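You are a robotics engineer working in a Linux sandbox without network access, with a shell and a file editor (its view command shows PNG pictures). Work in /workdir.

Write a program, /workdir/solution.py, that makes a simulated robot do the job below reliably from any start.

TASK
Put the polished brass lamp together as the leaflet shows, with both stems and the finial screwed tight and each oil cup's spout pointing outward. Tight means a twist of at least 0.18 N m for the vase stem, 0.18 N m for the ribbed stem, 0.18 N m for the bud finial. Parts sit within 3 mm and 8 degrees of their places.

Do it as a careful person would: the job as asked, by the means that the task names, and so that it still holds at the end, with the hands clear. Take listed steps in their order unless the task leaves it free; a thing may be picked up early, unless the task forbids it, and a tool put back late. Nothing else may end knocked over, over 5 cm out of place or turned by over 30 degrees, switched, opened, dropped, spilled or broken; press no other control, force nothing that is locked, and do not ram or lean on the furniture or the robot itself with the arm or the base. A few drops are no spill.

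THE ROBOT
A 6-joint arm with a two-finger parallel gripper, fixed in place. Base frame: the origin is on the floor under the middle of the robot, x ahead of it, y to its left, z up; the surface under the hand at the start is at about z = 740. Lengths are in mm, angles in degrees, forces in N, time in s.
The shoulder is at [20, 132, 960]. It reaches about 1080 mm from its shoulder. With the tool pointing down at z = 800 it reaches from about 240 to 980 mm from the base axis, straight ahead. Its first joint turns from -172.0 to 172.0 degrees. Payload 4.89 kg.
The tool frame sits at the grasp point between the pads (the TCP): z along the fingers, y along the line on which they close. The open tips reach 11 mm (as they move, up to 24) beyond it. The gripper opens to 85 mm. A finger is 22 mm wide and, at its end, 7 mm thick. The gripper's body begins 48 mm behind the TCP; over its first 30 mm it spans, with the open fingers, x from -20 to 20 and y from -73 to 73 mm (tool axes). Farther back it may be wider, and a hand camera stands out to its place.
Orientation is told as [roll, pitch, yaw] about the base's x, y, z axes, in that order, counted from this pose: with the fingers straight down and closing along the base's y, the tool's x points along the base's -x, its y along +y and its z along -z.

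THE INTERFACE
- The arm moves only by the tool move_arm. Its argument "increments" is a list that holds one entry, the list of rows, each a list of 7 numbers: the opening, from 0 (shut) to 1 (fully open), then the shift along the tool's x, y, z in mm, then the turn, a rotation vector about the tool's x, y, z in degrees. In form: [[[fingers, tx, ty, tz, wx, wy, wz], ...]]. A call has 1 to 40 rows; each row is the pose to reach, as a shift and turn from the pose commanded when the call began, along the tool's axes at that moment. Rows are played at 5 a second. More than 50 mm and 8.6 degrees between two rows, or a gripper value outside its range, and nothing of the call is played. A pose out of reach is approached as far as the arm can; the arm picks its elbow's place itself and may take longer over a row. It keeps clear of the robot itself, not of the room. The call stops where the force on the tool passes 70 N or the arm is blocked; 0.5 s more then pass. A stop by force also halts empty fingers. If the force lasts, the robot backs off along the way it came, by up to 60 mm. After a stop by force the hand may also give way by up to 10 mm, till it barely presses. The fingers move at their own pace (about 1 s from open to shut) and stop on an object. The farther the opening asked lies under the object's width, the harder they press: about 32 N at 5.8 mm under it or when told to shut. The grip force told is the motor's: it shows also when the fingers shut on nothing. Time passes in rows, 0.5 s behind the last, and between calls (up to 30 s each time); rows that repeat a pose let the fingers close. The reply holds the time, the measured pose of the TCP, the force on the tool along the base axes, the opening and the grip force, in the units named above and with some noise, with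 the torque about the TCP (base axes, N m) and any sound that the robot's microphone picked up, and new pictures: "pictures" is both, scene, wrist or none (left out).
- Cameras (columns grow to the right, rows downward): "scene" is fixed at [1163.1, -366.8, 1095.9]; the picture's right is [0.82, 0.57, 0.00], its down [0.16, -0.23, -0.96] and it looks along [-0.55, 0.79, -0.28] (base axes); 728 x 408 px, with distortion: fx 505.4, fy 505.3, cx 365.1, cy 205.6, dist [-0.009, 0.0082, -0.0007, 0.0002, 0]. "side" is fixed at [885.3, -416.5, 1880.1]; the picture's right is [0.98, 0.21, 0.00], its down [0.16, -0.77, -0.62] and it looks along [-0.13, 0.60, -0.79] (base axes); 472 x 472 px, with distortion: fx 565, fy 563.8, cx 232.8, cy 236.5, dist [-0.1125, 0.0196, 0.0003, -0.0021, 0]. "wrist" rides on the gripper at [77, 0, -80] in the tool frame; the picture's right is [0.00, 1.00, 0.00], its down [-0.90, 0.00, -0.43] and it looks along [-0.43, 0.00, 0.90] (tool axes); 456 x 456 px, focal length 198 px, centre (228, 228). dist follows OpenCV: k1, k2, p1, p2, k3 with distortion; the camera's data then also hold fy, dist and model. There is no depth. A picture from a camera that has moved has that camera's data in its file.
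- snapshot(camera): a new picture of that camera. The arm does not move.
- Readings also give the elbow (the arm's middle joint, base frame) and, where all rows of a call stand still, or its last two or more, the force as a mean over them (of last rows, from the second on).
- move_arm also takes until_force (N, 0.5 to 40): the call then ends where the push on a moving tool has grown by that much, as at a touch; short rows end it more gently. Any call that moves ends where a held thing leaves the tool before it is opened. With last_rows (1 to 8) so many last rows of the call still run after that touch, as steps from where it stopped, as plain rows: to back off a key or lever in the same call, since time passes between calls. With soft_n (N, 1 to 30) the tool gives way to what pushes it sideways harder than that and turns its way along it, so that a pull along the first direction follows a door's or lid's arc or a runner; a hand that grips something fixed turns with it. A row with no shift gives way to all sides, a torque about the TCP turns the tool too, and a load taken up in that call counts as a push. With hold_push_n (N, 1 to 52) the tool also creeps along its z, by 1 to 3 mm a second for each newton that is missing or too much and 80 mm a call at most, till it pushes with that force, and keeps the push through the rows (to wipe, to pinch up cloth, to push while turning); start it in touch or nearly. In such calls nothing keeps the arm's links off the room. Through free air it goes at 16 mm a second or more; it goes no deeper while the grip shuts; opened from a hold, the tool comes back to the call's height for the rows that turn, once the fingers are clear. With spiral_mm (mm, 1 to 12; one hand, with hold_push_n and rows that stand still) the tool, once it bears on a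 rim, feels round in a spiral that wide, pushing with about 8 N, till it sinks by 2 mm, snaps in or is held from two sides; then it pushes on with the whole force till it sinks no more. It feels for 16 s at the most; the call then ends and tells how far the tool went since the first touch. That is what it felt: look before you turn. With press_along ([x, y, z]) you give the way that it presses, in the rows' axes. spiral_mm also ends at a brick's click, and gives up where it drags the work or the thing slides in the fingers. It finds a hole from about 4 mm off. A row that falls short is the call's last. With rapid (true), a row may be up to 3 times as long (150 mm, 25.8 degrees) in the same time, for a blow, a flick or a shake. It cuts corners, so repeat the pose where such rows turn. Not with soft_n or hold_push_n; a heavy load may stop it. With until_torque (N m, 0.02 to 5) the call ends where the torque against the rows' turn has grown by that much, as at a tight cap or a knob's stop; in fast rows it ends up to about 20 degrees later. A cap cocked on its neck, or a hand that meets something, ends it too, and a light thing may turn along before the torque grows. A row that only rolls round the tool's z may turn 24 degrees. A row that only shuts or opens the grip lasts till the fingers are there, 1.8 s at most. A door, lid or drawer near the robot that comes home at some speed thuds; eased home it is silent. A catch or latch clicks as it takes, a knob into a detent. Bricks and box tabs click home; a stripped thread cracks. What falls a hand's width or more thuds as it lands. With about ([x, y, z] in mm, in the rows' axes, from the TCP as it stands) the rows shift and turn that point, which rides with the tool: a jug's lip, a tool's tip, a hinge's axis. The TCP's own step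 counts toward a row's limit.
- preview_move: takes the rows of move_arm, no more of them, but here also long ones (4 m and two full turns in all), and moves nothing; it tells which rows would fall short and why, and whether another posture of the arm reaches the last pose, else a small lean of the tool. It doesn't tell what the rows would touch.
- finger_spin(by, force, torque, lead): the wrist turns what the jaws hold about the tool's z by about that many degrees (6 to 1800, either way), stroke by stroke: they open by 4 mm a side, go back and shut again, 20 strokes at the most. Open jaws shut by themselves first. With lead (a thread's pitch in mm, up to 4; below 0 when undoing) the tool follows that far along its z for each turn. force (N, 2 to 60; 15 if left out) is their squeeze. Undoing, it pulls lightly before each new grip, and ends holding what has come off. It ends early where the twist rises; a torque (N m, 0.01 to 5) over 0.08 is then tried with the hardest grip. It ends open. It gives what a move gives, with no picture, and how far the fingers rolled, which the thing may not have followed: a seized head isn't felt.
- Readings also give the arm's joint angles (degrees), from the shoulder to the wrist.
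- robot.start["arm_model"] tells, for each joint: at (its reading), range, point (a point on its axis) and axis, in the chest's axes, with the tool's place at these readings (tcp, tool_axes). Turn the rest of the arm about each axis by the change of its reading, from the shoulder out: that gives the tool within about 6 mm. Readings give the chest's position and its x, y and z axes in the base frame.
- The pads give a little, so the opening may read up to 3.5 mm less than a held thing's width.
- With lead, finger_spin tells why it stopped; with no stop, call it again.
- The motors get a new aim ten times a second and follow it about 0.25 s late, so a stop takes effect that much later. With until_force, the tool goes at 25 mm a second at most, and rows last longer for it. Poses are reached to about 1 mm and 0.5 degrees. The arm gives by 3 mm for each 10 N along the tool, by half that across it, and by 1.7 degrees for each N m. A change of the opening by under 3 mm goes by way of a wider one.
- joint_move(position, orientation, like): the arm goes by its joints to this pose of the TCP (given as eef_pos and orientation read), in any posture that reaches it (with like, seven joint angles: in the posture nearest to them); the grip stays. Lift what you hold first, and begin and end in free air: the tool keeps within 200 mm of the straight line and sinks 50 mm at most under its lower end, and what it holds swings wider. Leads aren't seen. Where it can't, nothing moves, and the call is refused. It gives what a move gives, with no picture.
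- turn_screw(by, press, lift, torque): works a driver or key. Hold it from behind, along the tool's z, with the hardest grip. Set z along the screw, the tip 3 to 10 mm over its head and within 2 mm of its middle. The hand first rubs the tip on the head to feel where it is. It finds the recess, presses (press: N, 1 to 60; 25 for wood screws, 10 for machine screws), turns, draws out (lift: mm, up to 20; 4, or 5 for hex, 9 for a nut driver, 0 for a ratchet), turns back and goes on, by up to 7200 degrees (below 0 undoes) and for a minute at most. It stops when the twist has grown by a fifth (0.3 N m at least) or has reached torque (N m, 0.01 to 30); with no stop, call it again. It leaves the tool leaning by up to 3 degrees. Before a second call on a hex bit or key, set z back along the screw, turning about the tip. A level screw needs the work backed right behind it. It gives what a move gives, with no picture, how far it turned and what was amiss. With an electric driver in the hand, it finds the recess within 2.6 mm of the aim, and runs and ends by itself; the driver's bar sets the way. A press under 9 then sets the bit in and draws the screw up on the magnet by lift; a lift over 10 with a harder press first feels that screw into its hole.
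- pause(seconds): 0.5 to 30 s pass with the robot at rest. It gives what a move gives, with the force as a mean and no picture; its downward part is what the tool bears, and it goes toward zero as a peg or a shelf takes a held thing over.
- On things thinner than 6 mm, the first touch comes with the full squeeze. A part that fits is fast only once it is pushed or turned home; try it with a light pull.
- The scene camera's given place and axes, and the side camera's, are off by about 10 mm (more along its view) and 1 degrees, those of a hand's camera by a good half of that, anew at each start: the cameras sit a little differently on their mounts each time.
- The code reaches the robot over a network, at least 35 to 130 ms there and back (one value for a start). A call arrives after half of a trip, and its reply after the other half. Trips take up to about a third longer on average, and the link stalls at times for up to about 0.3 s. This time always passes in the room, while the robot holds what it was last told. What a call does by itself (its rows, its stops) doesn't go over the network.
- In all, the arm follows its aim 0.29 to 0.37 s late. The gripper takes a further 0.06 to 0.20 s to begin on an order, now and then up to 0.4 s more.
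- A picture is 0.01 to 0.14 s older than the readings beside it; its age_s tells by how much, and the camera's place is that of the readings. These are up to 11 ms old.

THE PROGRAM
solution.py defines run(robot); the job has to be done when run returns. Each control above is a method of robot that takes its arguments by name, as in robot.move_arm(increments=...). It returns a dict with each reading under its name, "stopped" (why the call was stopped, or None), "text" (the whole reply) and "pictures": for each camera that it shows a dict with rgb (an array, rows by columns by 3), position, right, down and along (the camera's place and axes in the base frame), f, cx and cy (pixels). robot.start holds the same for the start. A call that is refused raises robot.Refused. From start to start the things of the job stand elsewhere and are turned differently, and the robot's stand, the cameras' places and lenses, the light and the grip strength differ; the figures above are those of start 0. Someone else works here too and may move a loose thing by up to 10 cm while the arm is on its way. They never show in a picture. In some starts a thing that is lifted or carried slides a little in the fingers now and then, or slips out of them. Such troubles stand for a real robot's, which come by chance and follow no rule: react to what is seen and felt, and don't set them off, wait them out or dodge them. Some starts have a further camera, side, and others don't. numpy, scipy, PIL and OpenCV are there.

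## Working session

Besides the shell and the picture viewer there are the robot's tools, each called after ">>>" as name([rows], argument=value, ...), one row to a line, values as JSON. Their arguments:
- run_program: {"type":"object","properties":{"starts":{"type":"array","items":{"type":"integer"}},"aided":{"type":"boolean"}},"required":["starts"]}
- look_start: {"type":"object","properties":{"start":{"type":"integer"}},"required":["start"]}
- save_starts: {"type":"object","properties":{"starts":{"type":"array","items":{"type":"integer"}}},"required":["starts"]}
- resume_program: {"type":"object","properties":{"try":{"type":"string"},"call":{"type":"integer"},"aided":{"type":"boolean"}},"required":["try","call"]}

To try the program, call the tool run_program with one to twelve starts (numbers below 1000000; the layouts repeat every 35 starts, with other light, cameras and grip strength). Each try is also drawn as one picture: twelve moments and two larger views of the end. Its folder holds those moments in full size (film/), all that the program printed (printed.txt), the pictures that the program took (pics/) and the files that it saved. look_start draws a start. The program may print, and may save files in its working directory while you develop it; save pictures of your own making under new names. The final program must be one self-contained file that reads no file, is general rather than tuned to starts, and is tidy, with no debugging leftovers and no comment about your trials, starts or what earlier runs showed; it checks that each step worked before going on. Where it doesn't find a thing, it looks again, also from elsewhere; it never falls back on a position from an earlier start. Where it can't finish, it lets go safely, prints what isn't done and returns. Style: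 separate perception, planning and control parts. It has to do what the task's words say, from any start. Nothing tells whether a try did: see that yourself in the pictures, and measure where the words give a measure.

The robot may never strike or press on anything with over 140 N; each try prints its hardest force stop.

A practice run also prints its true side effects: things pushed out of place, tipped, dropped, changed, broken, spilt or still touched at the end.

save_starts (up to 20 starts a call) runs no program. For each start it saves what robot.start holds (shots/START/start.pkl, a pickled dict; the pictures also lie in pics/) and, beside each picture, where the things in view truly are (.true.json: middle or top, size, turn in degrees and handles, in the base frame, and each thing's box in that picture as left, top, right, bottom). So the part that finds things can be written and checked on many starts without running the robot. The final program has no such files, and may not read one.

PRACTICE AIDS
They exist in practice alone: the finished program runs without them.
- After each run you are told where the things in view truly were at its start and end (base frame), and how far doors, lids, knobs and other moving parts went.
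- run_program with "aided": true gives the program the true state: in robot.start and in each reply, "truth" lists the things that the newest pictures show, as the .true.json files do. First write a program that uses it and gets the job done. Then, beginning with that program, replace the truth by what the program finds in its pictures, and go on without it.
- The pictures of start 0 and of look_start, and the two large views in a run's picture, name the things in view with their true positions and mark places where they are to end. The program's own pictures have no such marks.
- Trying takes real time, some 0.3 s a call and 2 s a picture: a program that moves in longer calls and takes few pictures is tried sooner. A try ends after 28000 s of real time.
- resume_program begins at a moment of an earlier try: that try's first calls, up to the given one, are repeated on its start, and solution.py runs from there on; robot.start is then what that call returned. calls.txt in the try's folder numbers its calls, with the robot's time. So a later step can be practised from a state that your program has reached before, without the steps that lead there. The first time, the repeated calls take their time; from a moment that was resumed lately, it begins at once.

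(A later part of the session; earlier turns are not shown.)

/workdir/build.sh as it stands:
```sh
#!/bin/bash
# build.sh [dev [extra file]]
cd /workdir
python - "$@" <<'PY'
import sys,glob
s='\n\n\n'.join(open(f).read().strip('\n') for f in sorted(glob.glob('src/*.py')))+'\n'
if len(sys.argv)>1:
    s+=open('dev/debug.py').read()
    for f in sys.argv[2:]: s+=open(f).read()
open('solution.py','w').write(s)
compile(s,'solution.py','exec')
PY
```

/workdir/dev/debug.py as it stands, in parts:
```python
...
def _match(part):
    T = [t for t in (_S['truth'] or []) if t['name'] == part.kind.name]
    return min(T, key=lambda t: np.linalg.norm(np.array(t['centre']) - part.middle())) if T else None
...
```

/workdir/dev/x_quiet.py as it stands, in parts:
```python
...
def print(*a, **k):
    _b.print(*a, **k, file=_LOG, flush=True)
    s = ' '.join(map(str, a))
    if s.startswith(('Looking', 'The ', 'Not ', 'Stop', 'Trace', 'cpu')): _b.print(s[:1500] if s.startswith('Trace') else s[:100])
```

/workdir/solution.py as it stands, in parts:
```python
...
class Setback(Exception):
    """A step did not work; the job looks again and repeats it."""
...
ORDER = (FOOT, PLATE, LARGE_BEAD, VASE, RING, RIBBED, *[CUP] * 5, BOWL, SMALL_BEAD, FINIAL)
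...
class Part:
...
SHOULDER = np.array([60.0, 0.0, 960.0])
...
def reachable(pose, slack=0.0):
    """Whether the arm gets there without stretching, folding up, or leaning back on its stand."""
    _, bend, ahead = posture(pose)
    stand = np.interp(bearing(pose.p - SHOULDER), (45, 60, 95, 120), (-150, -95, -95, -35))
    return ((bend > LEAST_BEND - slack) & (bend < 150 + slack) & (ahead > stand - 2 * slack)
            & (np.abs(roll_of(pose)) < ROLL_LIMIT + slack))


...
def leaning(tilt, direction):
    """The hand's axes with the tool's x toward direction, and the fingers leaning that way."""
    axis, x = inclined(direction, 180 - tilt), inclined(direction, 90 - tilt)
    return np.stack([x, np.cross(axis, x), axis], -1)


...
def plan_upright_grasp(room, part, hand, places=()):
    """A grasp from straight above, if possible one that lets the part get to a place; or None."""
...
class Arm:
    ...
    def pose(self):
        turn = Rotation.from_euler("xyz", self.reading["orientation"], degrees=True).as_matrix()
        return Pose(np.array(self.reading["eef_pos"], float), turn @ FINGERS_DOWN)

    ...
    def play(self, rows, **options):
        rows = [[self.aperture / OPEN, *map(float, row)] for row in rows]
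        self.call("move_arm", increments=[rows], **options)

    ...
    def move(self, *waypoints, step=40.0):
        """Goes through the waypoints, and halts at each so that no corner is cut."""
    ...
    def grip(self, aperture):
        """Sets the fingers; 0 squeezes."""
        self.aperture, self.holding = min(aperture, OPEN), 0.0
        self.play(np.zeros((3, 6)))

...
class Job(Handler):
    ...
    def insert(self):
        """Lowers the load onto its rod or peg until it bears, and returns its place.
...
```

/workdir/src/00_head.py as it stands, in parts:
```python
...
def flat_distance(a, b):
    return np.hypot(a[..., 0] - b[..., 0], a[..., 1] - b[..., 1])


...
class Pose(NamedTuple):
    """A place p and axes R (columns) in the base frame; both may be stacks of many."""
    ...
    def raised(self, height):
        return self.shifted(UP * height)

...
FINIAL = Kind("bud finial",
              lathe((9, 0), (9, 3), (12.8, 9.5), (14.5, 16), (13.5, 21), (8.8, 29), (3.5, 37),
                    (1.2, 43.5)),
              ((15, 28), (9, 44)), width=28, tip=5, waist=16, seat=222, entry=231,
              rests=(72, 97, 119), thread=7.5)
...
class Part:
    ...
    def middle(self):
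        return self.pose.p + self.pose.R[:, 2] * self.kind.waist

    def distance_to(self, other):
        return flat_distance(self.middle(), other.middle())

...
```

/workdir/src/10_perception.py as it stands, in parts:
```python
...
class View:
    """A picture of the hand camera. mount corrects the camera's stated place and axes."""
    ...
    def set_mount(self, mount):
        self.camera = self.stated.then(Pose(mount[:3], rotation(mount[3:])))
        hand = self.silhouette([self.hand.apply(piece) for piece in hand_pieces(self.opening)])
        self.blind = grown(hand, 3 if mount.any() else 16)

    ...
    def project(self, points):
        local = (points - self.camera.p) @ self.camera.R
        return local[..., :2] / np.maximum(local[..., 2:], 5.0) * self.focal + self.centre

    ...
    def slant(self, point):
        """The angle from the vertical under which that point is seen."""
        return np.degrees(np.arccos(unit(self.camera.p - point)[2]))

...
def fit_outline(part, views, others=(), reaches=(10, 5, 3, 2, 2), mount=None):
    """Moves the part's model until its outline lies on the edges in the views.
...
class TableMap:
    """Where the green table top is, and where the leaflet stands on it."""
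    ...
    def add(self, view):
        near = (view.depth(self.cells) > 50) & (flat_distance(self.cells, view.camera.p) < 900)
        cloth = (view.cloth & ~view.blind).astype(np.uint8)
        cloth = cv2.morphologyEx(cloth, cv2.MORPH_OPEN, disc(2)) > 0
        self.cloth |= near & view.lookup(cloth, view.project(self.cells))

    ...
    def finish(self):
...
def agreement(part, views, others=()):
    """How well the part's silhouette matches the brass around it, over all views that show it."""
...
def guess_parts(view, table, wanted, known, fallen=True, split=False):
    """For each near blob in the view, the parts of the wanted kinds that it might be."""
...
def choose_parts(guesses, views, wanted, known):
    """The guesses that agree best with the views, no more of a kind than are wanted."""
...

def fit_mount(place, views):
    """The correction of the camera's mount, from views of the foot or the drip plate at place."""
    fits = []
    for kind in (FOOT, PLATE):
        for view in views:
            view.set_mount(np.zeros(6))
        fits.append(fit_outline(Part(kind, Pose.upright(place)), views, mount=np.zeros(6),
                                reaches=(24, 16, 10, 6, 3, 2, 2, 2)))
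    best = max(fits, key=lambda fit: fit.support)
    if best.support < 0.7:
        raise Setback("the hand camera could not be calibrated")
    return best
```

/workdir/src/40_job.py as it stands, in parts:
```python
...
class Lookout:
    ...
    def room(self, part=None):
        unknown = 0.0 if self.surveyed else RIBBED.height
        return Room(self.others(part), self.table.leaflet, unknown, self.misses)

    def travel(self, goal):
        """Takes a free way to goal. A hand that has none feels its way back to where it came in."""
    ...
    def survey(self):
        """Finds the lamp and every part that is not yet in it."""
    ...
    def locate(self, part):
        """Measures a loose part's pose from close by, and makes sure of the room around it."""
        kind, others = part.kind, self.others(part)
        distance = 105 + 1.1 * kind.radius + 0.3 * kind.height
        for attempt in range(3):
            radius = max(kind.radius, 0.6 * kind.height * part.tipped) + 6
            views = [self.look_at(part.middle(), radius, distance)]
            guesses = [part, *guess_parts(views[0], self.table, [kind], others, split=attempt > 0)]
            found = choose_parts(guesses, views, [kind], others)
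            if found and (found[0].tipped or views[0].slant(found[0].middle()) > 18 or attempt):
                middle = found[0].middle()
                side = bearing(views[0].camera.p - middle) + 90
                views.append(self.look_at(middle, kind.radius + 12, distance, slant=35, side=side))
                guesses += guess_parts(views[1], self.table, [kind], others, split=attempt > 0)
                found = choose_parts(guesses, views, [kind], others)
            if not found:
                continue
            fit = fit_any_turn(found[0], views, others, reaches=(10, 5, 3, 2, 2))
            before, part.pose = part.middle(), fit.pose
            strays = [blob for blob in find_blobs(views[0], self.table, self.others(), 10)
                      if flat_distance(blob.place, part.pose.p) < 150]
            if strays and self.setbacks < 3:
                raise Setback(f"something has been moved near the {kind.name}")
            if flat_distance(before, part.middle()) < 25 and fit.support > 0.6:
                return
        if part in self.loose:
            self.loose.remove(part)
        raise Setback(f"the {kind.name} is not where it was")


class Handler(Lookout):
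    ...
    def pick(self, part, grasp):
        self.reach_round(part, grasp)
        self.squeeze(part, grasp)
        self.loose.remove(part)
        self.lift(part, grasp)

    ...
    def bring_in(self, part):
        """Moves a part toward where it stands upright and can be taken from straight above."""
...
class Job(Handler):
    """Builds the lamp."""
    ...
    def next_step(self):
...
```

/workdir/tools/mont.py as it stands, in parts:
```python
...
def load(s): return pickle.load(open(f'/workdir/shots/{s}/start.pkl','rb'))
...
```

```bash
cd /workdir && grep -n -A3 "def distance_to" src/00_head.py && python - <<'PY'
p='src/10_perception.py'; s=open(p).read()
old='def fit_mount(place, views):'
new='''def may_be_lying(part, guesses, views, others):
    """Whether a fallen part would explain what is seen about as well as this one does."""
    least = agreement(part, views, others) - 0.07
    return any(guess.tipped and guess.distance_to(part) < part.kind.radius
               and agreement(guess, views, others) > least for guess in guesses)


def fit_mount(place, views):'''
assert s.count(old)==1; open(p,'w').write(s.replace(old,new))
p='src/40_job.py'; s=open(p).read()
old='''            if found and (found[0].tipped or views[0].slant(found[0].middle()) > 18 or attempt):
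'''
new='''            if found and (attempt or views[0].slant(found[0].middle()) > 18
                          or may_be_lying(found[0], guesses, views, others)):
'''
assert s.count(old)==1; open(p,'w').write(s.replace(old,new))
PY
cat > dev/x_tipfin.py <<'EOF'

def _settle(job, limit=12):
    step = job.recover
    def fix():
        part = next(p for p in job.loose if p.kind is FINIAL)
        job.locate(part)
        print('Looking TEST', 'tilt', round(part.pose.tilt), 'true', _match(part)['tilt'])
        if part.tipped: job.bring_in(part)
        else: return True
    for n in range(limit):
        try:
            if step() is True: return
            step = job.survey if not job.surveyed or job.missing else fix
        except Setback as s:
            print('Looking again:', s); job.setbacks += 1; step = job.recover
    print('Looking TEST NOT settled')
def _experiment(robot):
    job = Job(robot); arm = job.arm
    job.survey(); job.next_step()
    for tilt, h in ((50, 5), (80, 30), (65, 15), (85, 10)):
        job.setbacks = 1
        try:
            part = next(p for p in job.loose if p.kind is FINIAL)
            if not plan_upright_grasp(job.room(part), part, arm.pose) or flat_distance(part.pose.p, SHOULDER) > 700:
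                job.bring_in(part); part = next(p for p in job.loose if p.kind is FINIAL)
            job.locate(part); g = plan_upright_grasp(job.room(part), part, arm.pose); job.pick(part, g)
            p = arm.pose.raised(h + 20); R = leaning(np.array(float(tilt)), p.yaw)
            if not reachable(Pose(p.p, R)): R = leaning(np.array(-min(float(tilt), 45.)), p.yaw)
            job.travel(p); arm.move(Pose(p.p, R)); job.load = None; arm.grip(70.); arm.play(np.zeros((8, 6)))
        except Setback as s: print('Looking TEST setback', s)
        _settle(job)
def _dev_setup():
    global _run
    _run = _experiment
EOF
./build.sh && cp solution.py tmp/solution_052.py && awk 'length>100' solution.py; ./build.sh dev dev/x_quiet.py dev/x_tipfin.py && echo built
```

```text
260:    def distance_to(self, other):
261-        return flat_distance(self.middle(), other.middle())
262-
263-    def turned(self, angle):
built
```

>>> run_program(starts=[237,208,212,226], aided=true)

```text
start 237: the program ran to its end; ended at 800 s after 407 calls; force stops 0; side effects: none; picture: runs/051_start237/film.png
truly, at the start (base frame, mm): lamp foot middle [605.0, 500.0, 779.0], turned 43.0 degrees; drip plate middle [331.0, 454.0, 751.0], turned 132.0 degrees; large bead middle [229.0, 838.0, 747.0], turned 127.0 degrees; five-armed ring middle [490.0, 680.0, 751.0], turned 82.0 degrees; oil cup middle [681.0, 403.0, 754.0], turned -40.0 degrees; oil cup middle [470.0, 275.0, 754.0], turned 49.0 degrees; oil cup middle [847.0, 183.0, 754.0], turned -30.0 degrees; oil cup middle [470.0, 397.0, 754.0], turned -86.0 degrees; oil cup middle [602.0, 171.0, 754.0], turned -171.0 degrees; lipped bowl middle [807.0, 372.0, 752.0], turned -92.0 degrees; small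 bead middle [932.0, 156.0, 746.0], turned -125.0 degrees; vase stem middle [428.0, 889.0, 781.0], turned 91.0 degrees; ribbed stem middle [694.0, 637.0, 785.0], turned 94.0 degrees; bud finial middle [888.0, 452.0, 761.0], turned -140.0 degrees
truly, at the end (base frame, mm): lamp foot middle [605.0, 500.0, 779.0], turned 43.0 degrees; drip plate middle [331.0, 454.0, 751.0], turned 132.0 degrees; large bead middle [229.0, 838.0, 747.0], turned 127.0 degrees; five-armed ring middle [490.0, 680.0, 751.0], turned 82.0 degrees; oil cup middle [681.0, 403.0, 754.0], turned -40.0 degrees; oil cup middle [470.0, 275.0, 754.0], turned 49.0 degrees; oil cup middle [847.0, 183.0, 754.0], turned -30.0 degrees; oil cup middle [470.0, 397.0, 754.0], turned -86.0 degrees; oil cup middle [598.0, 165.0, 754.0], turned -161.0 degrees; lipped bowl middle [807.0, 372.0, 752.0], turned -92.0 degrees; small bead middle [932.0, 156.0, 746.0], turned -125.0 degrees; vase stem middle [428.0, 889.0, 781.0], turned 91.0 degrees; ribbed stem middle [694.0, 637.0, 785.0], turned 94.0 degrees; bud finial middle [653.0, 272.0, 761.0], turned -4.0 degrees
Looking TEST tilt 118 true 119
Looking TEST tilt 119 true 119
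Looking TEST tilt 0 true 0
Looking TEST tilt 120 true 119
Looking again: the part has slipped in the fingers, or out of them
Looking again: stopped in row 3: the held thing left the tool; the commanded pose is now the measure
Looking TEST tilt 97 true 98
Looking TEST tilt 0 true 0
Looking TEST tilt 96 true 97
Looking TEST tilt 0 true 0
Looking TEST tilt 125 true 119
Looking TEST tilt 117 true 119
Looking TEST tilt 0 true 0
cpu 34 sim 799.3 setbacks 1

start 208: the program ran to its end; ended at 562 s after 301 calls; force stops 0; side effects: none; picture: runs/051_start208/film.png
truly, at the start (base frame, mm): lamp foot middle [594.0, 587.0, 779.0], turned -25.0 degrees; drip plate middle [259.0, 356.0, 751.0], turned 55.0 degrees; large bead middle [155.0, 611.0, 747.0], turned -130.0 degrees; five-armed ring middle [418.0, 762.0, 751.0], turned 125.0 degrees; oil cup middle [805.0, 258.0, 754.0], turned 21.0 degrees; oil cup middle [480.0, 496.0, 754.0], turned 121.0 degrees; oil cup middle [623.0, 188.0, 754.0], turned 148.0 degrees; oil cup middle [745.0, 137.0, 754.0], turned -34.0 degrees; oil cup middle [527.0, 398.0, 754.0], turned 135.0 degrees; lipped bowl middle [720.0, 464.0, 752.0], turned 12.0 degrees; small bead middle [909.0, 424.0, 746.0], turned -162.0 degrees; vase stem middle [251.0, 683.0, 781.0], turned 165.0 degrees; ribbed stem middle [267.0, 781.0, 785.0], turned -66.0 degrees; bud finial middle [732.0, 335.0, 761.0], turned 140.0 degrees
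truly, at the end (base frame, mm): lamp foot middle [594.0, 587.0, 779.0], turned -25.0 degrees; drip plate middle [259.0, 356.0, 751.0], turned 55.0 degrees; large bead middle [155.0, 611.0, 747.0], turned -130.0 degrees; five-armed ring middle [418.0, 762.0, 751.0], turned 125.0 degrees; oil cup middle [805.0, 258.0, 754.0], turned 21.0 degrees; oil cup middle [480.0, 496.0, 754.0], turned 121.0 degrees; oil cup middle [623.0, 188.0, 754.0], turned 148.0 degrees; oil cup middle [745.0, 137.0, 754.0], turned -34.0 degrees; oil cup middle [527.0, 398.0, 754.0], turned 135.0 degrees; lipped bowl middle [720.0, 464.0, 752.0], turned 12.0 degrees; small bead middle [909.0, 424.0, 746.0], turned -162.0 degrees; vase stem middle [251.0, 683.0, 781.0], turned 165.0 degrees; ribbed stem middle [267.0, 781.0, 785.0], turned -66.0 degrees; bud finial middle [501.0, 275.0, 761.0], turned 1.0 degrees
Looking TEST tilt 118 true 119
Looking TEST tilt 0 true 0
Looking TEST tilt 118 true 119
Looking TEST tilt 0 true 0
Looking TEST tilt 122 true 119
Looking TEST tilt 0 true 0
Looking TEST tilt 93 true 94
Looking TEST tilt 0 true 0
cpu 24 sim 561.9 setbacks 1

start 212: the program ran to its end; ended at 188 s after 107 calls; force stops 0; side effects: none; picture: runs/051_start212/film.png
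truly, at the start (base frame, mm): lamp foot middle [752.0, 535.0, 779.0], turned -107.0 degrees; drip plate middle [425.0, 460.0, 751.0], turned 95.0 degrees; large bead middle [319.0, 709.0, 747.0], turned -94.0 degrees; five-armed ring middle [549.0, 629.0, 751.0], turned 46.0 degrees; oil cup middle [886.0, 210.0, 754.0], turned -100.0 degrees; oil cup middle [1014.0, 276.0, 754.0], turned 160.0 degrees; oil cup middle [791.0, 257.0, 754.0], turned -91.0 degrees; oil cup middle [663.0, 338.0, 754.0], turned 13.0 degrees; oil cup middle [967.0, 351.0, 754.0], turned 66.0 degrees; lipped bowl middle [844.0, 391.0, 752.0], turned -54.0 degrees; small bead middle [676.0, 419.0, 746.0], turned -136.0 degrees; vase stem middle [534.0, 803.0, 781.0], turned 148.0 degrees; ribbed stem middle [412.0, 829.0, 785.0], turned -7.0 degrees; bud finial middle [776.0, 115.0, 761.0], turned -168.0 degrees
truly, at the end (base frame, mm): lamp foot middle [752.0, 535.0, 779.0], turned -107.0 degrees; drip plate middle [425.0, 460.0, 751.0], turned 95.0 degrees; large bead middle [319.0, 709.0, 747.0], turned -94.0 degrees; five-armed ring middle [549.0, 629.0, 751.0], turned 46.0 degrees; oil cup middle [886.0, 210.0, 754.0], turned -100.0 degrees; oil cup middle [1014.0, 276.0, 754.0], turned 160.0 degrees; oil cup middle [791.0, 257.0, 754.0], turned -91.0 degrees; oil cup middle [663.0, 338.0, 754.0], turned 13.0 degrees; oil cup middle [967.0, 351.0, 754.0], turned 66.0 degrees; lipped bowl middle [844.0, 391.0, 752.0], turned -54.0 degrees; small bead middle [676.0, 419.0, 746.0], turned -136.0 degrees; vase stem middle [534.0, 803.0, 781.0], turned 148.0 degrees; ribbed stem middle [412.0, 829.0, 785.0], turned -7.0 degrees; bud finial middle [656.0, 89.0, 752.0], turned 34.0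 degrees
Looking TEST setback the bud finial is not under the hand
Looking TEST tilt 0 true 0
Looking TEST tilt 0 true 119
Traceback (most recent call last):
  File "solution.py", line 2176, in run
    _run(robot)
    ~~~~^^^^^^^
  File "solution.py", line 2217, in _experiment
    job.locate(part); g = plan_upright_grasp(job.room(part), part, arm.pose); job.pick(part, g)
                                                                              ~~~~~~~~^^^^^^^^^
  File "solution.py", line 1757, in pick
    self.reach_round(part, grasp)
    ~~~~~~~~~~~~~~~~^^^^^^^^^^^^^
  File "solution.py", line 1732, in reach_round
    arm.grip(grasp.width + JAW_ROOM)
             ^^^^^^^^^^^
AttributeError: 'NoneType' object has no attribute 'width'

cpu 14 sim 187.8 setbacks 1

start 226: the program ran to its end; ended at 300 s after 167 calls; force stops 0; side effects: none; picture: runs/051_start226/film.png
truly, at the start (base frame, mm): lamp foot middle [524.0, 574.0, 779.0], turned 2.0 degrees; drip plate middle [246.0, 551.0, 751.0], turned 151.0 degrees; large bead middle [75.0, 670.0, 747.0], turned 8.0 degrees; five-armed ring middle [361.0, 771.0, 751.0], turned 47.0 degrees; oil cup middle [466.0, 280.0, 754.0], turned 173.0 degrees; oil cup middle [574.0, 365.0, 754.0], turned 173.0 degrees; oil cup middle [595.0, 258.0, 754.0], turned 105.0 degrees; oil cup middle [470.0, 168.0, 754.0], turned 62.0 degrees; oil cup middle [747.0, 449.0, 754.0], turned -177.0 degrees; lipped bowl middle [361.0, 429.0, 752.0], turned 93.0 degrees; small bead middle [727.0, 240.0, 746.0], turned 104.0 degrees; vase stem middle [90.0, 757.0, 781.0], turned 37.0 degrees; ribbed stem middle [273.0, 865.0, 785.0], turned 154.0 degrees; bud finial middle [879.0, 255.0, 761.0], turned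 34.0 degrees
truly, at the end (base frame, mm): lamp foot middle [524.0, 574.0, 779.0], turned 2.0 degrees; drip plate middle [246.0, 551.0, 751.0], turned 151.0 degrees; large bead middle [75.0, 670.0, 747.0], turned 8.0 degrees; five-armed ring middle [361.0, 771.0, 751.0], turned 47.0 degrees; oil cup middle [466.0, 280.0, 754.0], turned 173.0 degrees; oil cup middle [574.0, 365.0, 754.0], turned 173.0 degrees; oil cup middle [595.0, 258.0, 754.0], turned 105.0 degrees; oil cup middle [470.0, 168.0, 754.0], turned 62.0 degrees; oil cup middle [747.0, 449.0, 754.0], turned -177.0 degrees; lipped bowl middle [361.0, 429.0, 752.0], turned 93.0 degrees; small bead middle [727.0, 240.0, 746.0], turned 104.0 degrees; vase stem middle [90.0, 757.0, 781.0], turned 37.0 degrees; ribbed stem middle [273.0, 865.0, 785.0], turned 154.0 degrees; bud finial middle [702.0, 281.0, 752.0], turned 90.0 degrees
Looking TEST tilt 0 true 119
Looking TEST tilt 0 true 119
Traceback (most recent call last):
  File "solution.py", line 2176, in run
    _run(robot)
    ~~~~^^^^^^^
  File "solution.py", line 2217, in _experiment
    job.locate(part); g = plan_upright_grasp(job.room(part), part, arm.pose); job.pick(part, g)
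                                                                              ~~~~~~~~^^^^^^^^^
  File "solution.py", line 1757, in pick
    self.reach_round(part, grasp)
    ~~~~~~~~~~~~~~~~^^^^^^^^^^^^^
  File "solution.py", line 1732, in reach_round
    arm.grip(grasp.width + JAW_ROOM)
             ^^^^^^^^^^^
AttributeError: 'NoneType' object has no attribute 'width'

cpu 16 sim 300.3 setbacks 1
```

```bash
cd /workdir && cp tmp/solution_052.py solution.py && cat > tmp/replay_fin.py <<'EOF'
import pickle, sys, numpy as np, cv2
sys.path.insert(0,'/workdir')
from solution import *
KINDS={k.name:k for k in ORDER}
ims=[]
for f in sys.argv[1:]:
    V=pickle.load(open(f+'/views.pkl','rb')); print(f)
    table=TableMap()
    def mk(v): return View(v['picture'],Pose(*v['hand']),v['width'],v['mount'])
    for v in V[:20]:
        if 'sweep' in v['stage']:
            w=mk(v); w.set_mount(V[-1]['mount']); table.add(w)
    table.finish()
    for i,v in enumerate(V):
        T=[t for t in v['truth'] if t['name']=='bud finial']
        if 'locate' in v['stage'] and T and T[0]['tilt']>15:
            w=mk(v); parts=[Part(KINDS[n],Pose(*p)) for n,p in v['parts']]
            part=next(p for p in parts if p.kind is FINIAL); others=[p for p in parts if p is not part]
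            g=[part,*guess_parts(w,table,[FINIAL],others)]
            print(i,v['t'],'slant',round(w.slant(part.middle())),[(round(p.pose.tilt),round(float(agreement(p,[w],others)),2), round(float(fit_outline(p,[w],others).support),2)) for p in g if p.distance_to(part)<40])
            px=w.project(part.middle()).astype(int).ravel()
            im=cv2.resize(np.pad(v['picture']['rgb'],((50,50),(50,50),(0,0)))[px[1]:px[1]+100,px[0]:px[0]+100],(200,200))
            b=cv2.resize(np.pad((w.brass*255).astype(np.uint8),50)[px[1]:px[1]+100,px[0]:px[0]+100],(200,200))
            ims.append(np.vstack([im,np.dstack([b]*3)]))
cv2.imwrite('tmp/fin.png',np.hstack(ims[:9])[...,::-1])
EOF
python tmp/replay_fin.py runs/051_start212 runs/051_start226; grep "located\|Looking\|bud finial" runs/051_start2{12,26}/log.txt | cut -c1-170; sed -n '/^def centred_on/,/^def agreement/p' src/10_perception.py; sed -n '/^def edge_terms/,/^class TableMap/p' src/10_perception.py
```

```text
runs/051_start212
42 177.9 slant 5 [(0, 0.89, 0.75), (0, 0.89, 0.72), (57, 0.8, 0.73), (111, 0.8, 0.67), (128, 0.84, 0.74)]
43 182.8 slant 35 [(0, 0.8, 0.64), (0, 0.8, 0.63), (82, 0.93, 0.93), (89, 0.93, 0.94), (118, 0.94, 0.99)]
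44 184.9 slant 0 [(0, 0.81, 0.69), (0, 0.85, 0.7), (59, 0.86, 0.94), (96, 0.86, 0.99), (123, 0.91, 1.0)]
45 187.8 slant 32 [(0, 0.7, 0.73), (0, 0.83, 0.73), (65, 0.86, 0.79), (101, 0.85, 0.91), (118, 0.91, 0.92)]
runs/051_start226
36 177.4 slant 5 [(117, 0.77, 0.73), (0, 0.87, 0.72), (70, 0.71, 0.53), (103, 0.76, 0.74), (120, 0.78, 0.53)]
37 179.1 slant 4 [(0, 0.87, 0.65), (0, 0.87, 0.63), (57, 0.79, 0.84), (105, 0.82, 0.77), (120, 0.84, 0.77)]
38 183.3 slant 36 [(0, 0.78, 0.54), (0, 0.79, 0.55), (73, 0.93, 0.87), (81, 0.91, 0.86), (113, 0.92, 0.78)]
52 287.9 slant 5 [(0, 0.87, 0.69), (0, 0.87, 0.7), (57, 0.81, 0.76), (95, 0.8, 0.49), (130, 0.85, 0.67)]
53 291.9 slant 35 [(0, 0.81, 0.66), (0, 0.81, 0.65), (68, 0.85, 0.72), (114, 0.9, 0.95), (119, 0.92, 0.95)]
54 293.9 slant 1 [(0, 0.81, 0.75), (0, 0.86, 0.75), (58, 0.84, 0.83), (91, 0.83, 0.76), (129, 0.88, 0.98)]
55 300.3 slant 36 [(0, 0.76, 0.6), (0, 0.81, 0.61), (86, 0.92, 0.91), (92, 0.93, 0.91), (122, 0.91, 0.91)]
runs/051_start212/log.txt:     bud finial [776.41 115.24 740.  ] err [0.41 0.24 0.  ]
runs/051_start212/log.txt:[61.6] located lamp foot [752.48 534.78 740.  ] support 1.00/574 err [ 0.48 -0.22  0.  ]
runs/051_start212/log.txt:[64.8] located bud finial [776.13 115.64 740.  ] support 0.68/227 err [0.13 0.64 0.  ]
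runs/051_start212/log.txt:Looking TEST setback the bud finial is not under the hand
runs/051_start212/log.txt:     bud finial [692.8  89.3 740. ] err [-0.2  0.3  0. ]
runs/051_start212/log.txt:[118.4] located bud finial [693.8   88.74 740.  ] support 0.69/232 err [ 0.8  -0.26  0.  ]
runs/051_start212/log.txt:Looking TEST tilt 0 true 0
runs/051_start212/log.txt:[119.9] located bud finial [693.63  88.67 740.  ] support 0.66/240 err [ 0.63 -0.33  0.  ]
runs/051_start212/log.txt:     bud finial [654.98  84.45 740.  ] err [-1.02 -4.55 10.  ] tilt 0 true 119
runs/051_start212/log.txt:[182.8] located bud finial [655.16  84.94 740.  ] support 0.65/486 err [-0.84 -4.06 10.  ] tilt 0 true 119
runs/051_start212/log.txt:Looking TEST tilt 0 true 119
runs/051_start212/log.txt:[187.8] located bud finial [648.28  70.98 761.75] support 0.94/419 err [ 0.93 -0.61 -0.53] tilt 118 true 119
runs/051_start226/log.txt:     bud finial [877.96 254.84 740.  ] err [-1.04 -0.16  0.  ]
runs/051_start226/log.txt:[65.3] located lamp foot [523.8  573.96 740.  ] support 1.00/562 err [-0.2  -0.04  0.  ]
runs/051_start226/log.txt:[75.3] located bud finial [878.41 254.52 740.  ] support 0.80/435 err [-0.59 -0.48  0.  ]
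runs/051_start226/log.txt:[104.8] located bud finial [849.87 249.34 740.  ] support 0.98/221 err [-0.13 -0.66  0.  ]
runs/051_start226/log.txt:     bud finial [856.98 253.54 761.58] err [ 1.4   0.7  -0.43] tilt 117 true 119
runs/051_start226/log.txt:[177.4] located bud finial [840.74 252.23 740.  ] support 0.72/244 err [ 4.74  0.23 10.  ] tilt 0 true 119
runs/051_start226/log.txt:Looking TEST tilt 0 true 119
runs/051_start226/log.txt:[183.3] located bud finial [855.4  252.46 761.82] support 0.79/343 err [ 0.02 -0.29 -0.57] tilt 118 true 119
runs/051_start226/log.txt:[221.8] located bud finial [848.54 243.91 740.  ] support 1.00/231 err [-0.46 -1.09  0.  ]
runs/051_start226/log.txt:     bud finial [696.25 281.53 740.  ] err [-5.75  0.53 10.  ] tilt 0 true 119
runs/051_start226/log.txt:[291.9] located bud finial [696.55 281.59 740.  ] support 0.60/441 err [-5.45  0.59 10.  ] tilt 0 true 119
runs/051_start226/log.txt:Looking TEST tilt 0 true 119
runs/051_start226/log.txt:[300.3] located bud finial [680.77 285.59 755.42] support 0.78/316 err [-0.17 -1.64  2.12] tilt 93 true 119
def centred_on(part, blob):
    """The part slid over the table until what shows of it has the blob's centroid."""
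    for _ in range(1 if blob.whole else 3):
        shape = blob.view.silhouette(part.pieces()) & (blob.whole | blob.usable)
        if shape.any():
            centroids = np.array([centroid(blob.mask), centroid(shape)])
            wanted, found = blob.view.on_level(centroids, part.middle()[2])
            part = Part(part.kind, part.pose.shifted(wanted - found))
    return part


def attitudes(kind, tilt):
    """A spread of the axes that a part can have when it rests with this tilt."""
    directions = np.arange(0.0, 360.0, 20.0) if tilt % 180 else [0.0]
    count = 1 if not kind.period else 6 if tilt % 180 else 12
    rolls = np.arange(count) * kind.period / count
    return [rotation(UP * direction) @ rotation([0, tilt, 0]) @ rotation(UP * roll)
            for direction in directions for roll in rolls]


def match_blob(kind, blob, tilt=0):
    """The pose in which a part of this kind and tilt best fills the blob, or None if it can't."""
    def shape(part):
        return blob.view.silhouette(part.pieces()) & blob.usable

    choices = attitudes(kind, tilt)
    part = centred_on(Part.resting(kind, blob.place, choices[0]), blob)
    if not 0.5 < shape(part).sum() / blob.mask.sum() < 2.0:
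        return None
    parts = [centred_on(Part.resting(kind, part.middle(), axes), blob) for axes in choices]
    fillings = [overlap(shape(part), blob.mask) for part in parts]
    return parts[np.argmax(fillings)] if max(fillings) > (0.6 if tilt else 0.45) else None


def agreement(part, views, others=()):
def edge_terms(view, pieces, hidden, pivot, reach):
    """Offsets between the model's outline and the picture's edges, and their gradients.

    The gradients are for a shift (mm) and a turn (degrees) of the model about the pivot,
    and for the same of the camera on its mount. Also gives the count of points tried.
    """
    points, normals = view.outline(pieces)
    pixels = view.project(points)
    clear = view.lookup(~hidden, pixels, 4) & view.lookup(~hidden, pixels + 3 * normals)
    if not clear.any():
        return np.zeros(0), np.zeros((0, 12)), 0
    points, normals, pixels = points[clear], normals[clear], pixels[clear]
    offsets, found = view.edge_offsets(pixels, normals, reach)
    local = (points - view.camera.p) @ view.camera.R
    slope = np.c_[normals, -(normals * local[:, :2]).sum(1) / local[:, 2]]
    slope *= view.focal / local[:, 2:]
    shift = slope @ view.camera.R.T
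    gradient = np.c_[shift, np.radians(np.cross(points - pivot, shift)),
                     -slope, -np.radians(np.cross(local, slope))]
    return offsets[found], gradient[found], len(points)


class Fit(NamedTuple):
    pose: Pose
    support: float   # the share of the visible outline that lies on an edge
    count: int       # the points of the outline that were visible
    mount: np.ndarray


def freedom_of(part):
    """As columns, the expected spread of the shifts and turns that are open to the part."""
    if not part.tipped:
        return np.diag([30, 30, 0, 0, 0, 40 if part.kind.period else 0])
    axis = part.pose.R[:, 2]
    roll, pitch = (40 if part.kind.period else 0) * axis, 6 * heading(bearing(axis) + 90)
    turns = np.array([40 * UP, roll, pitch])
    return np.block([[np.diag([30, 30, 0]), np.zeros((3, 3))], [np.zeros((3, 3)), turns.T]])


def fit_outline(part, views, others=(), reaches=(10, 5, 3, 2, 2), mount=None):
    """Moves the part's model until its outline lies on the edges in the views.

    With a mount given, that is fitted too.
    """
    freedom = freedom_of(part)
    basis = np.zeros((12, freedom.shape[1] + 6))
    basis[:6, :-6] = freedom
    if mount is not None:
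        basis[6:, -6:] = np.diag([6, 6, 6, 0.7, 0.7, 0.7])
    hidden = [view.blind | view.cover(others, 2) for view in views]
    pose, moved = part.pose, np.zeros(basis.shape[1])
    for reach in (*reaches, None):
        model = Part(part.kind, pose)
        terms = [edge_terms(view, model.pieces(), mask, model.middle(), reach or 2)
                 for view, mask in zip(views, hidden)]
        if reach is None:
            count = sum(term[2] for term in terms)
            close = sum(np.sum(np.abs(term[0]) < max(1.4, 1.2 / view.scale(model.middle())))
                        for term, view in zip(terms, views))
            return Fit(pose, close / max(count, 1), count, mount)
        offsets = np.concatenate([term[0] for term in terms])
        gradient = np.concatenate([term[1] for term in terms]) @ basis
        weighted = gradient / (1 + (offsets[:, None] / max(0.5, reach / 2.5)) ** 2)
        step = np.linalg.solve(weighted.T @ gradient + np.eye(len(moved)),
                               weighted.T @ offsets - moved)
        moved += step
        change = basis @ step
        turn = rotation(change[3:6])
        pose = Pose(model.middle() + change[:3] + turn @ (pose.p - model.middle()), turn @ pose.R)
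        if part.tipped:
            pose = Part.resting(part.kind, Part(part.kind, pose).middle(), pose.R).pose
        if mount is not None:
            mount = mount + change[6:]
            for view in views:
                view.set_mount(mount)


def fit_any_turn(part, views, others, reaches):
    """The best of the fits from all turns of an upright part; in a near tie, its own turn wins."""
    period = 0.0 if part.tipped else part.kind.period
    turns = np.arange(0.0, period, 30.0 if period == 360 else 18.0) if period else [0.0]
    fits = [fit_outline(part.turned(turn), views, others, reaches) for turn in turns]
    scores = np.array([fit.support * fit.count / (fit.count + 10) for fit in fits])
    return fits[0] if scores[0] > scores.max() - 0.04 else fits[np.argmax(scores)]


class TableMap:
```

View /workdir/tmp/fin.png

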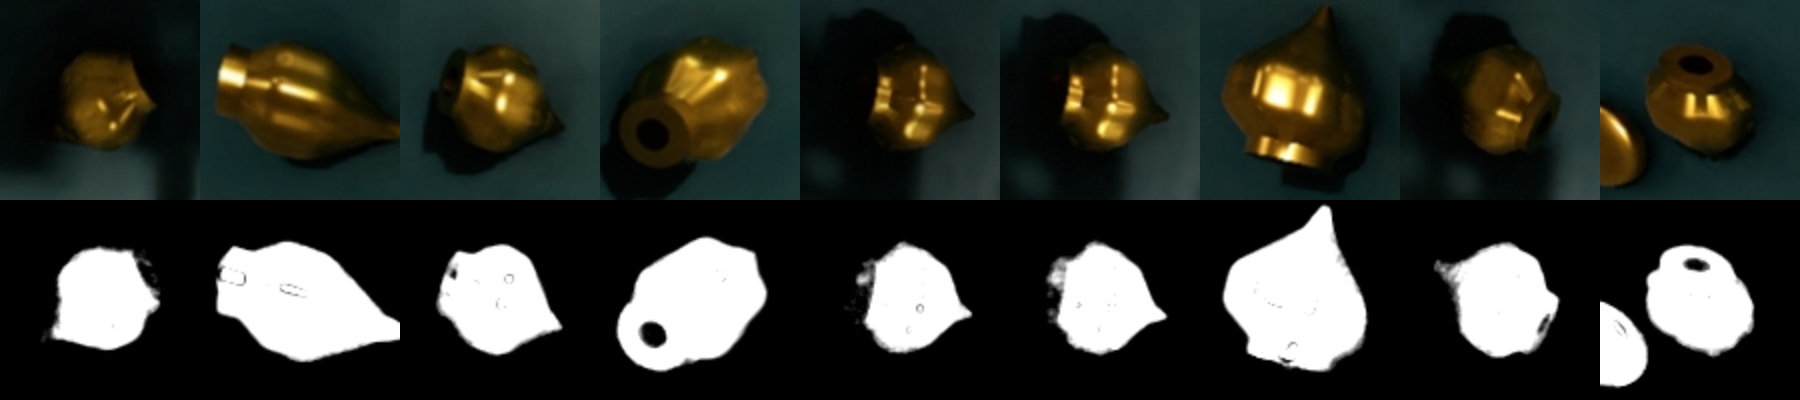

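```bash
cd /workdir && cat > tmp/replay_pairs.py <<'EOF'
import pickle, sys, numpy as np, cv2, glob, collections
sys.path.insert(0,'/workdir')
from solution import *
from multiprocessing import Pool
KINDS={k.name:k for k in ORDER}
def one(f):
    try: V=pickle.load(open(f,'rb'))
    except Exception: return []
    out=[]
    try:
        table=TableMap()
        def mk(v): return View(v['picture'],Pose(*v['hand']),v['width'],v['mount'])
        for v in V[:20]:
            if 'sweep' in v['stage']:
                w=mk(v); w.set_mount(V[-1]['mount']); table.add(w)
        table.finish()
    except Exception as e: return []
    for i,(v,u) in enumerate(zip(V,V[1:])):
        if 'locate' not in v['stage'] or 'locate' not in u['stage'] or not v['truth']: continue
        if str(v['parts'])!=str(u['parts']): continue
        w,x=mk(v),mk(u); parts=[Part(KINDS[n],Pose(*p)) for n,p in v['parts']]
        def off(p):
            d=p.middle()-w.camera.p; return abs(np.linalg.norm(d)-(105+1.1*p.kind.radius+.3*p.kind.height))+0.3*np.linalg.norm(w.project(p.middle())-[228,170])
        part=min(parts,key=off); others=[p for p in parts if p is not part]
        if x.slant(part.middle())<20 or not part.kind.rests: continue
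        g=[p for p in [part,*guess_parts(w,table,[part.kind],others),*guess_parts(x,table,[part.kind],others)] if p.distance_to(part)<40]
        T=min((t for t in v['truth'] if t['name']==part.kind.name),key=lambda t:np.linalg.norm(np.array(t['centre'])-part.middle()))
        r=[]
        for vs in ([w,x],[w,x,x],[w,x,x,x],[x]):
            s=[float(agreement(p,vs,others))-.03*p.tipped for p in g]
            up=max([a for a,p in zip(s,g) if not p.tipped],default=0); ti=max([a for a,p in zip(s,g) if p.tipped],default=0)
            r.append(round(up-ti,2))
        out.append((part.kind.name,T['tilt']>15,r))
    return out
if __name__=='__main__':
    d=collections.defaultdict(list)
    for o in Pool(4).map(one,glob.glob(sys.argv[1])):
        for k,t,m in o: d[k,t].append(m)
    for k in sorted(d):
        a=np.array(d[k]); print(k,len(a),'worst margin 1:1 1:2 1:3 0:1',(a.max(0) if k[1] else a.min(0)),'median',np.median(a,0))
EOF
python tmp/replay_pairs.py 'runs/05*/views.pkl'
```

```text
('bud finial', False) 1 worst margin 1:1 1:2 1:3 0:1 [0.11 0.09 0.08 0.05] median [0.11 0.09 0.08 0.05]
('bud finial', True) 29 worst margin 1:1 1:2 1:3 0:1 [ 0.02 -0.02 -0.02 -0.01] median [-0.06 -0.07 -0.08 -0.11]
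```

```bash
cd /workdir && cp tmp/src_run044/10_perception.py src/10_perception.py && python - <<'PY'
p='src/40_job.py'; s=open(p).read()
old='''            if found and (attempt or views[0].slant(found[0].middle()) > 18
                          or may_be_lying(found[0], guesses, views, others)):
'''
new='''            if found and (attempt or kind is FINIAL or found[0].tipped
                          or views[0].slant(found[0].middle()) > 18):
'''
assert s.count(old)==1; s=s.replace(old,new)
old='''                guesses += guess_parts(views[1], self.table, [kind], others, split=attempt > 0)
                found = choose_parts(guesses, views, [kind], others)
'''
new='''                guesses += guess_parts(views[1], self.table, [kind], others, split=attempt > 0)
                found = choose_parts(guesses, [*views, views[1]], [kind], others)
'''
assert s.count(old)==1; s=s.replace(old,new)
old='''        """Measures a loose part's pose from close by, and makes sure of the room around it."""
'''
new='''        """Measures a loose part's pose from close by, and makes sure of the room around it.

        From above, a fallen finial looks like a standing one; a view from aside counts double.
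        """
'''
assert s.count(old)==1; s=s.replace(old,new)
open(p,'w').write(s)
p='dev/x_tipfin.py'; s=open(p).read()
s=s.replace("job.locate(part); g = plan_upright_grasp(job.room(part), part, arm.pose); job.pick(part, g)","job.locate(part); g = plan_upright_grasp(job.room(part), part, arm.pose)\n            if g is None: raise Setback('no grasp')\n            job.pick(part, g)")
s=s.replace("print('Looking TEST', 'tilt', round(part.pose.tilt), 'true', _match(part)['tilt'])","print('TEST', 'tilt', round(part.pose.tilt), 'true', _match(part)['tilt'])")
s=s.replace("((50, 5), (80, 30), (65, 15), (85, 10))","((50, 5), (80, 30), (65, 15))")
open(p,'w').write(s)
PY
./build.sh && cp solution.py tmp/solution_052.py && awk 'length>100' solution.py; diff tmp/solution_044.py solution.py; ./build.sh dev dev/x_quiet.py dev/x_tipfin.py && echo built; rm -f runs/050*/views.pkl; df -h /workdir | tail -1
```

```text
1429a1430,1438
>     def is_held_back(self):
>         """Tries with a light pull, little by little, whether the thing in the fingers is fast."""
>         for _ in range(4):
>             self.play([[0, 0, -3, 0, 0, 0]] * 3)
>             if self.reading["contact_force"][2] < -8.0:
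>                 self.play([[0, 0, 3, 0, 0, 0]] * 3)
>                 return True
>         return False
> 
1676c1685,1688
<         """Measures a loose part's pose from close by, and makes sure of the room around it."""
---
>         """Measures a loose part's pose from close by, and makes sure of the room around it.
> 
>         From above, a fallen finial looks like a standing one; a view from aside counts double.
>         """
1684c1696,1697
<             if found and (found[0].tipped or views[0].slant(found[0].middle()) > 18 or attempt):
---
>             if found and (attempt or kind is FINIAL or found[0].tipped
>                           or views[0].slant(found[0].middle()) > 18):
1689c1702
<                 found = choose_parts(guesses, views, [kind], others)
---
>                 found = choose_parts(guesses, [*views, views[1]], [kind], others)
1830c1843,1844
<         too deep to be standing on top of the rod; else it is set down and taken anew.
---
>         too deep to be standing on top of the rod, or if its thread has caught; else it is set
>         down and taken anew.
1848c1862
<         if entered and -2.5 < slide < allowed:
---
>         if (entered and -2.5 < slide < allowed) or (kind.thread and arm.is_held_back()):
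built
/dev/vda        252G  2.5G   79G   4% /
```

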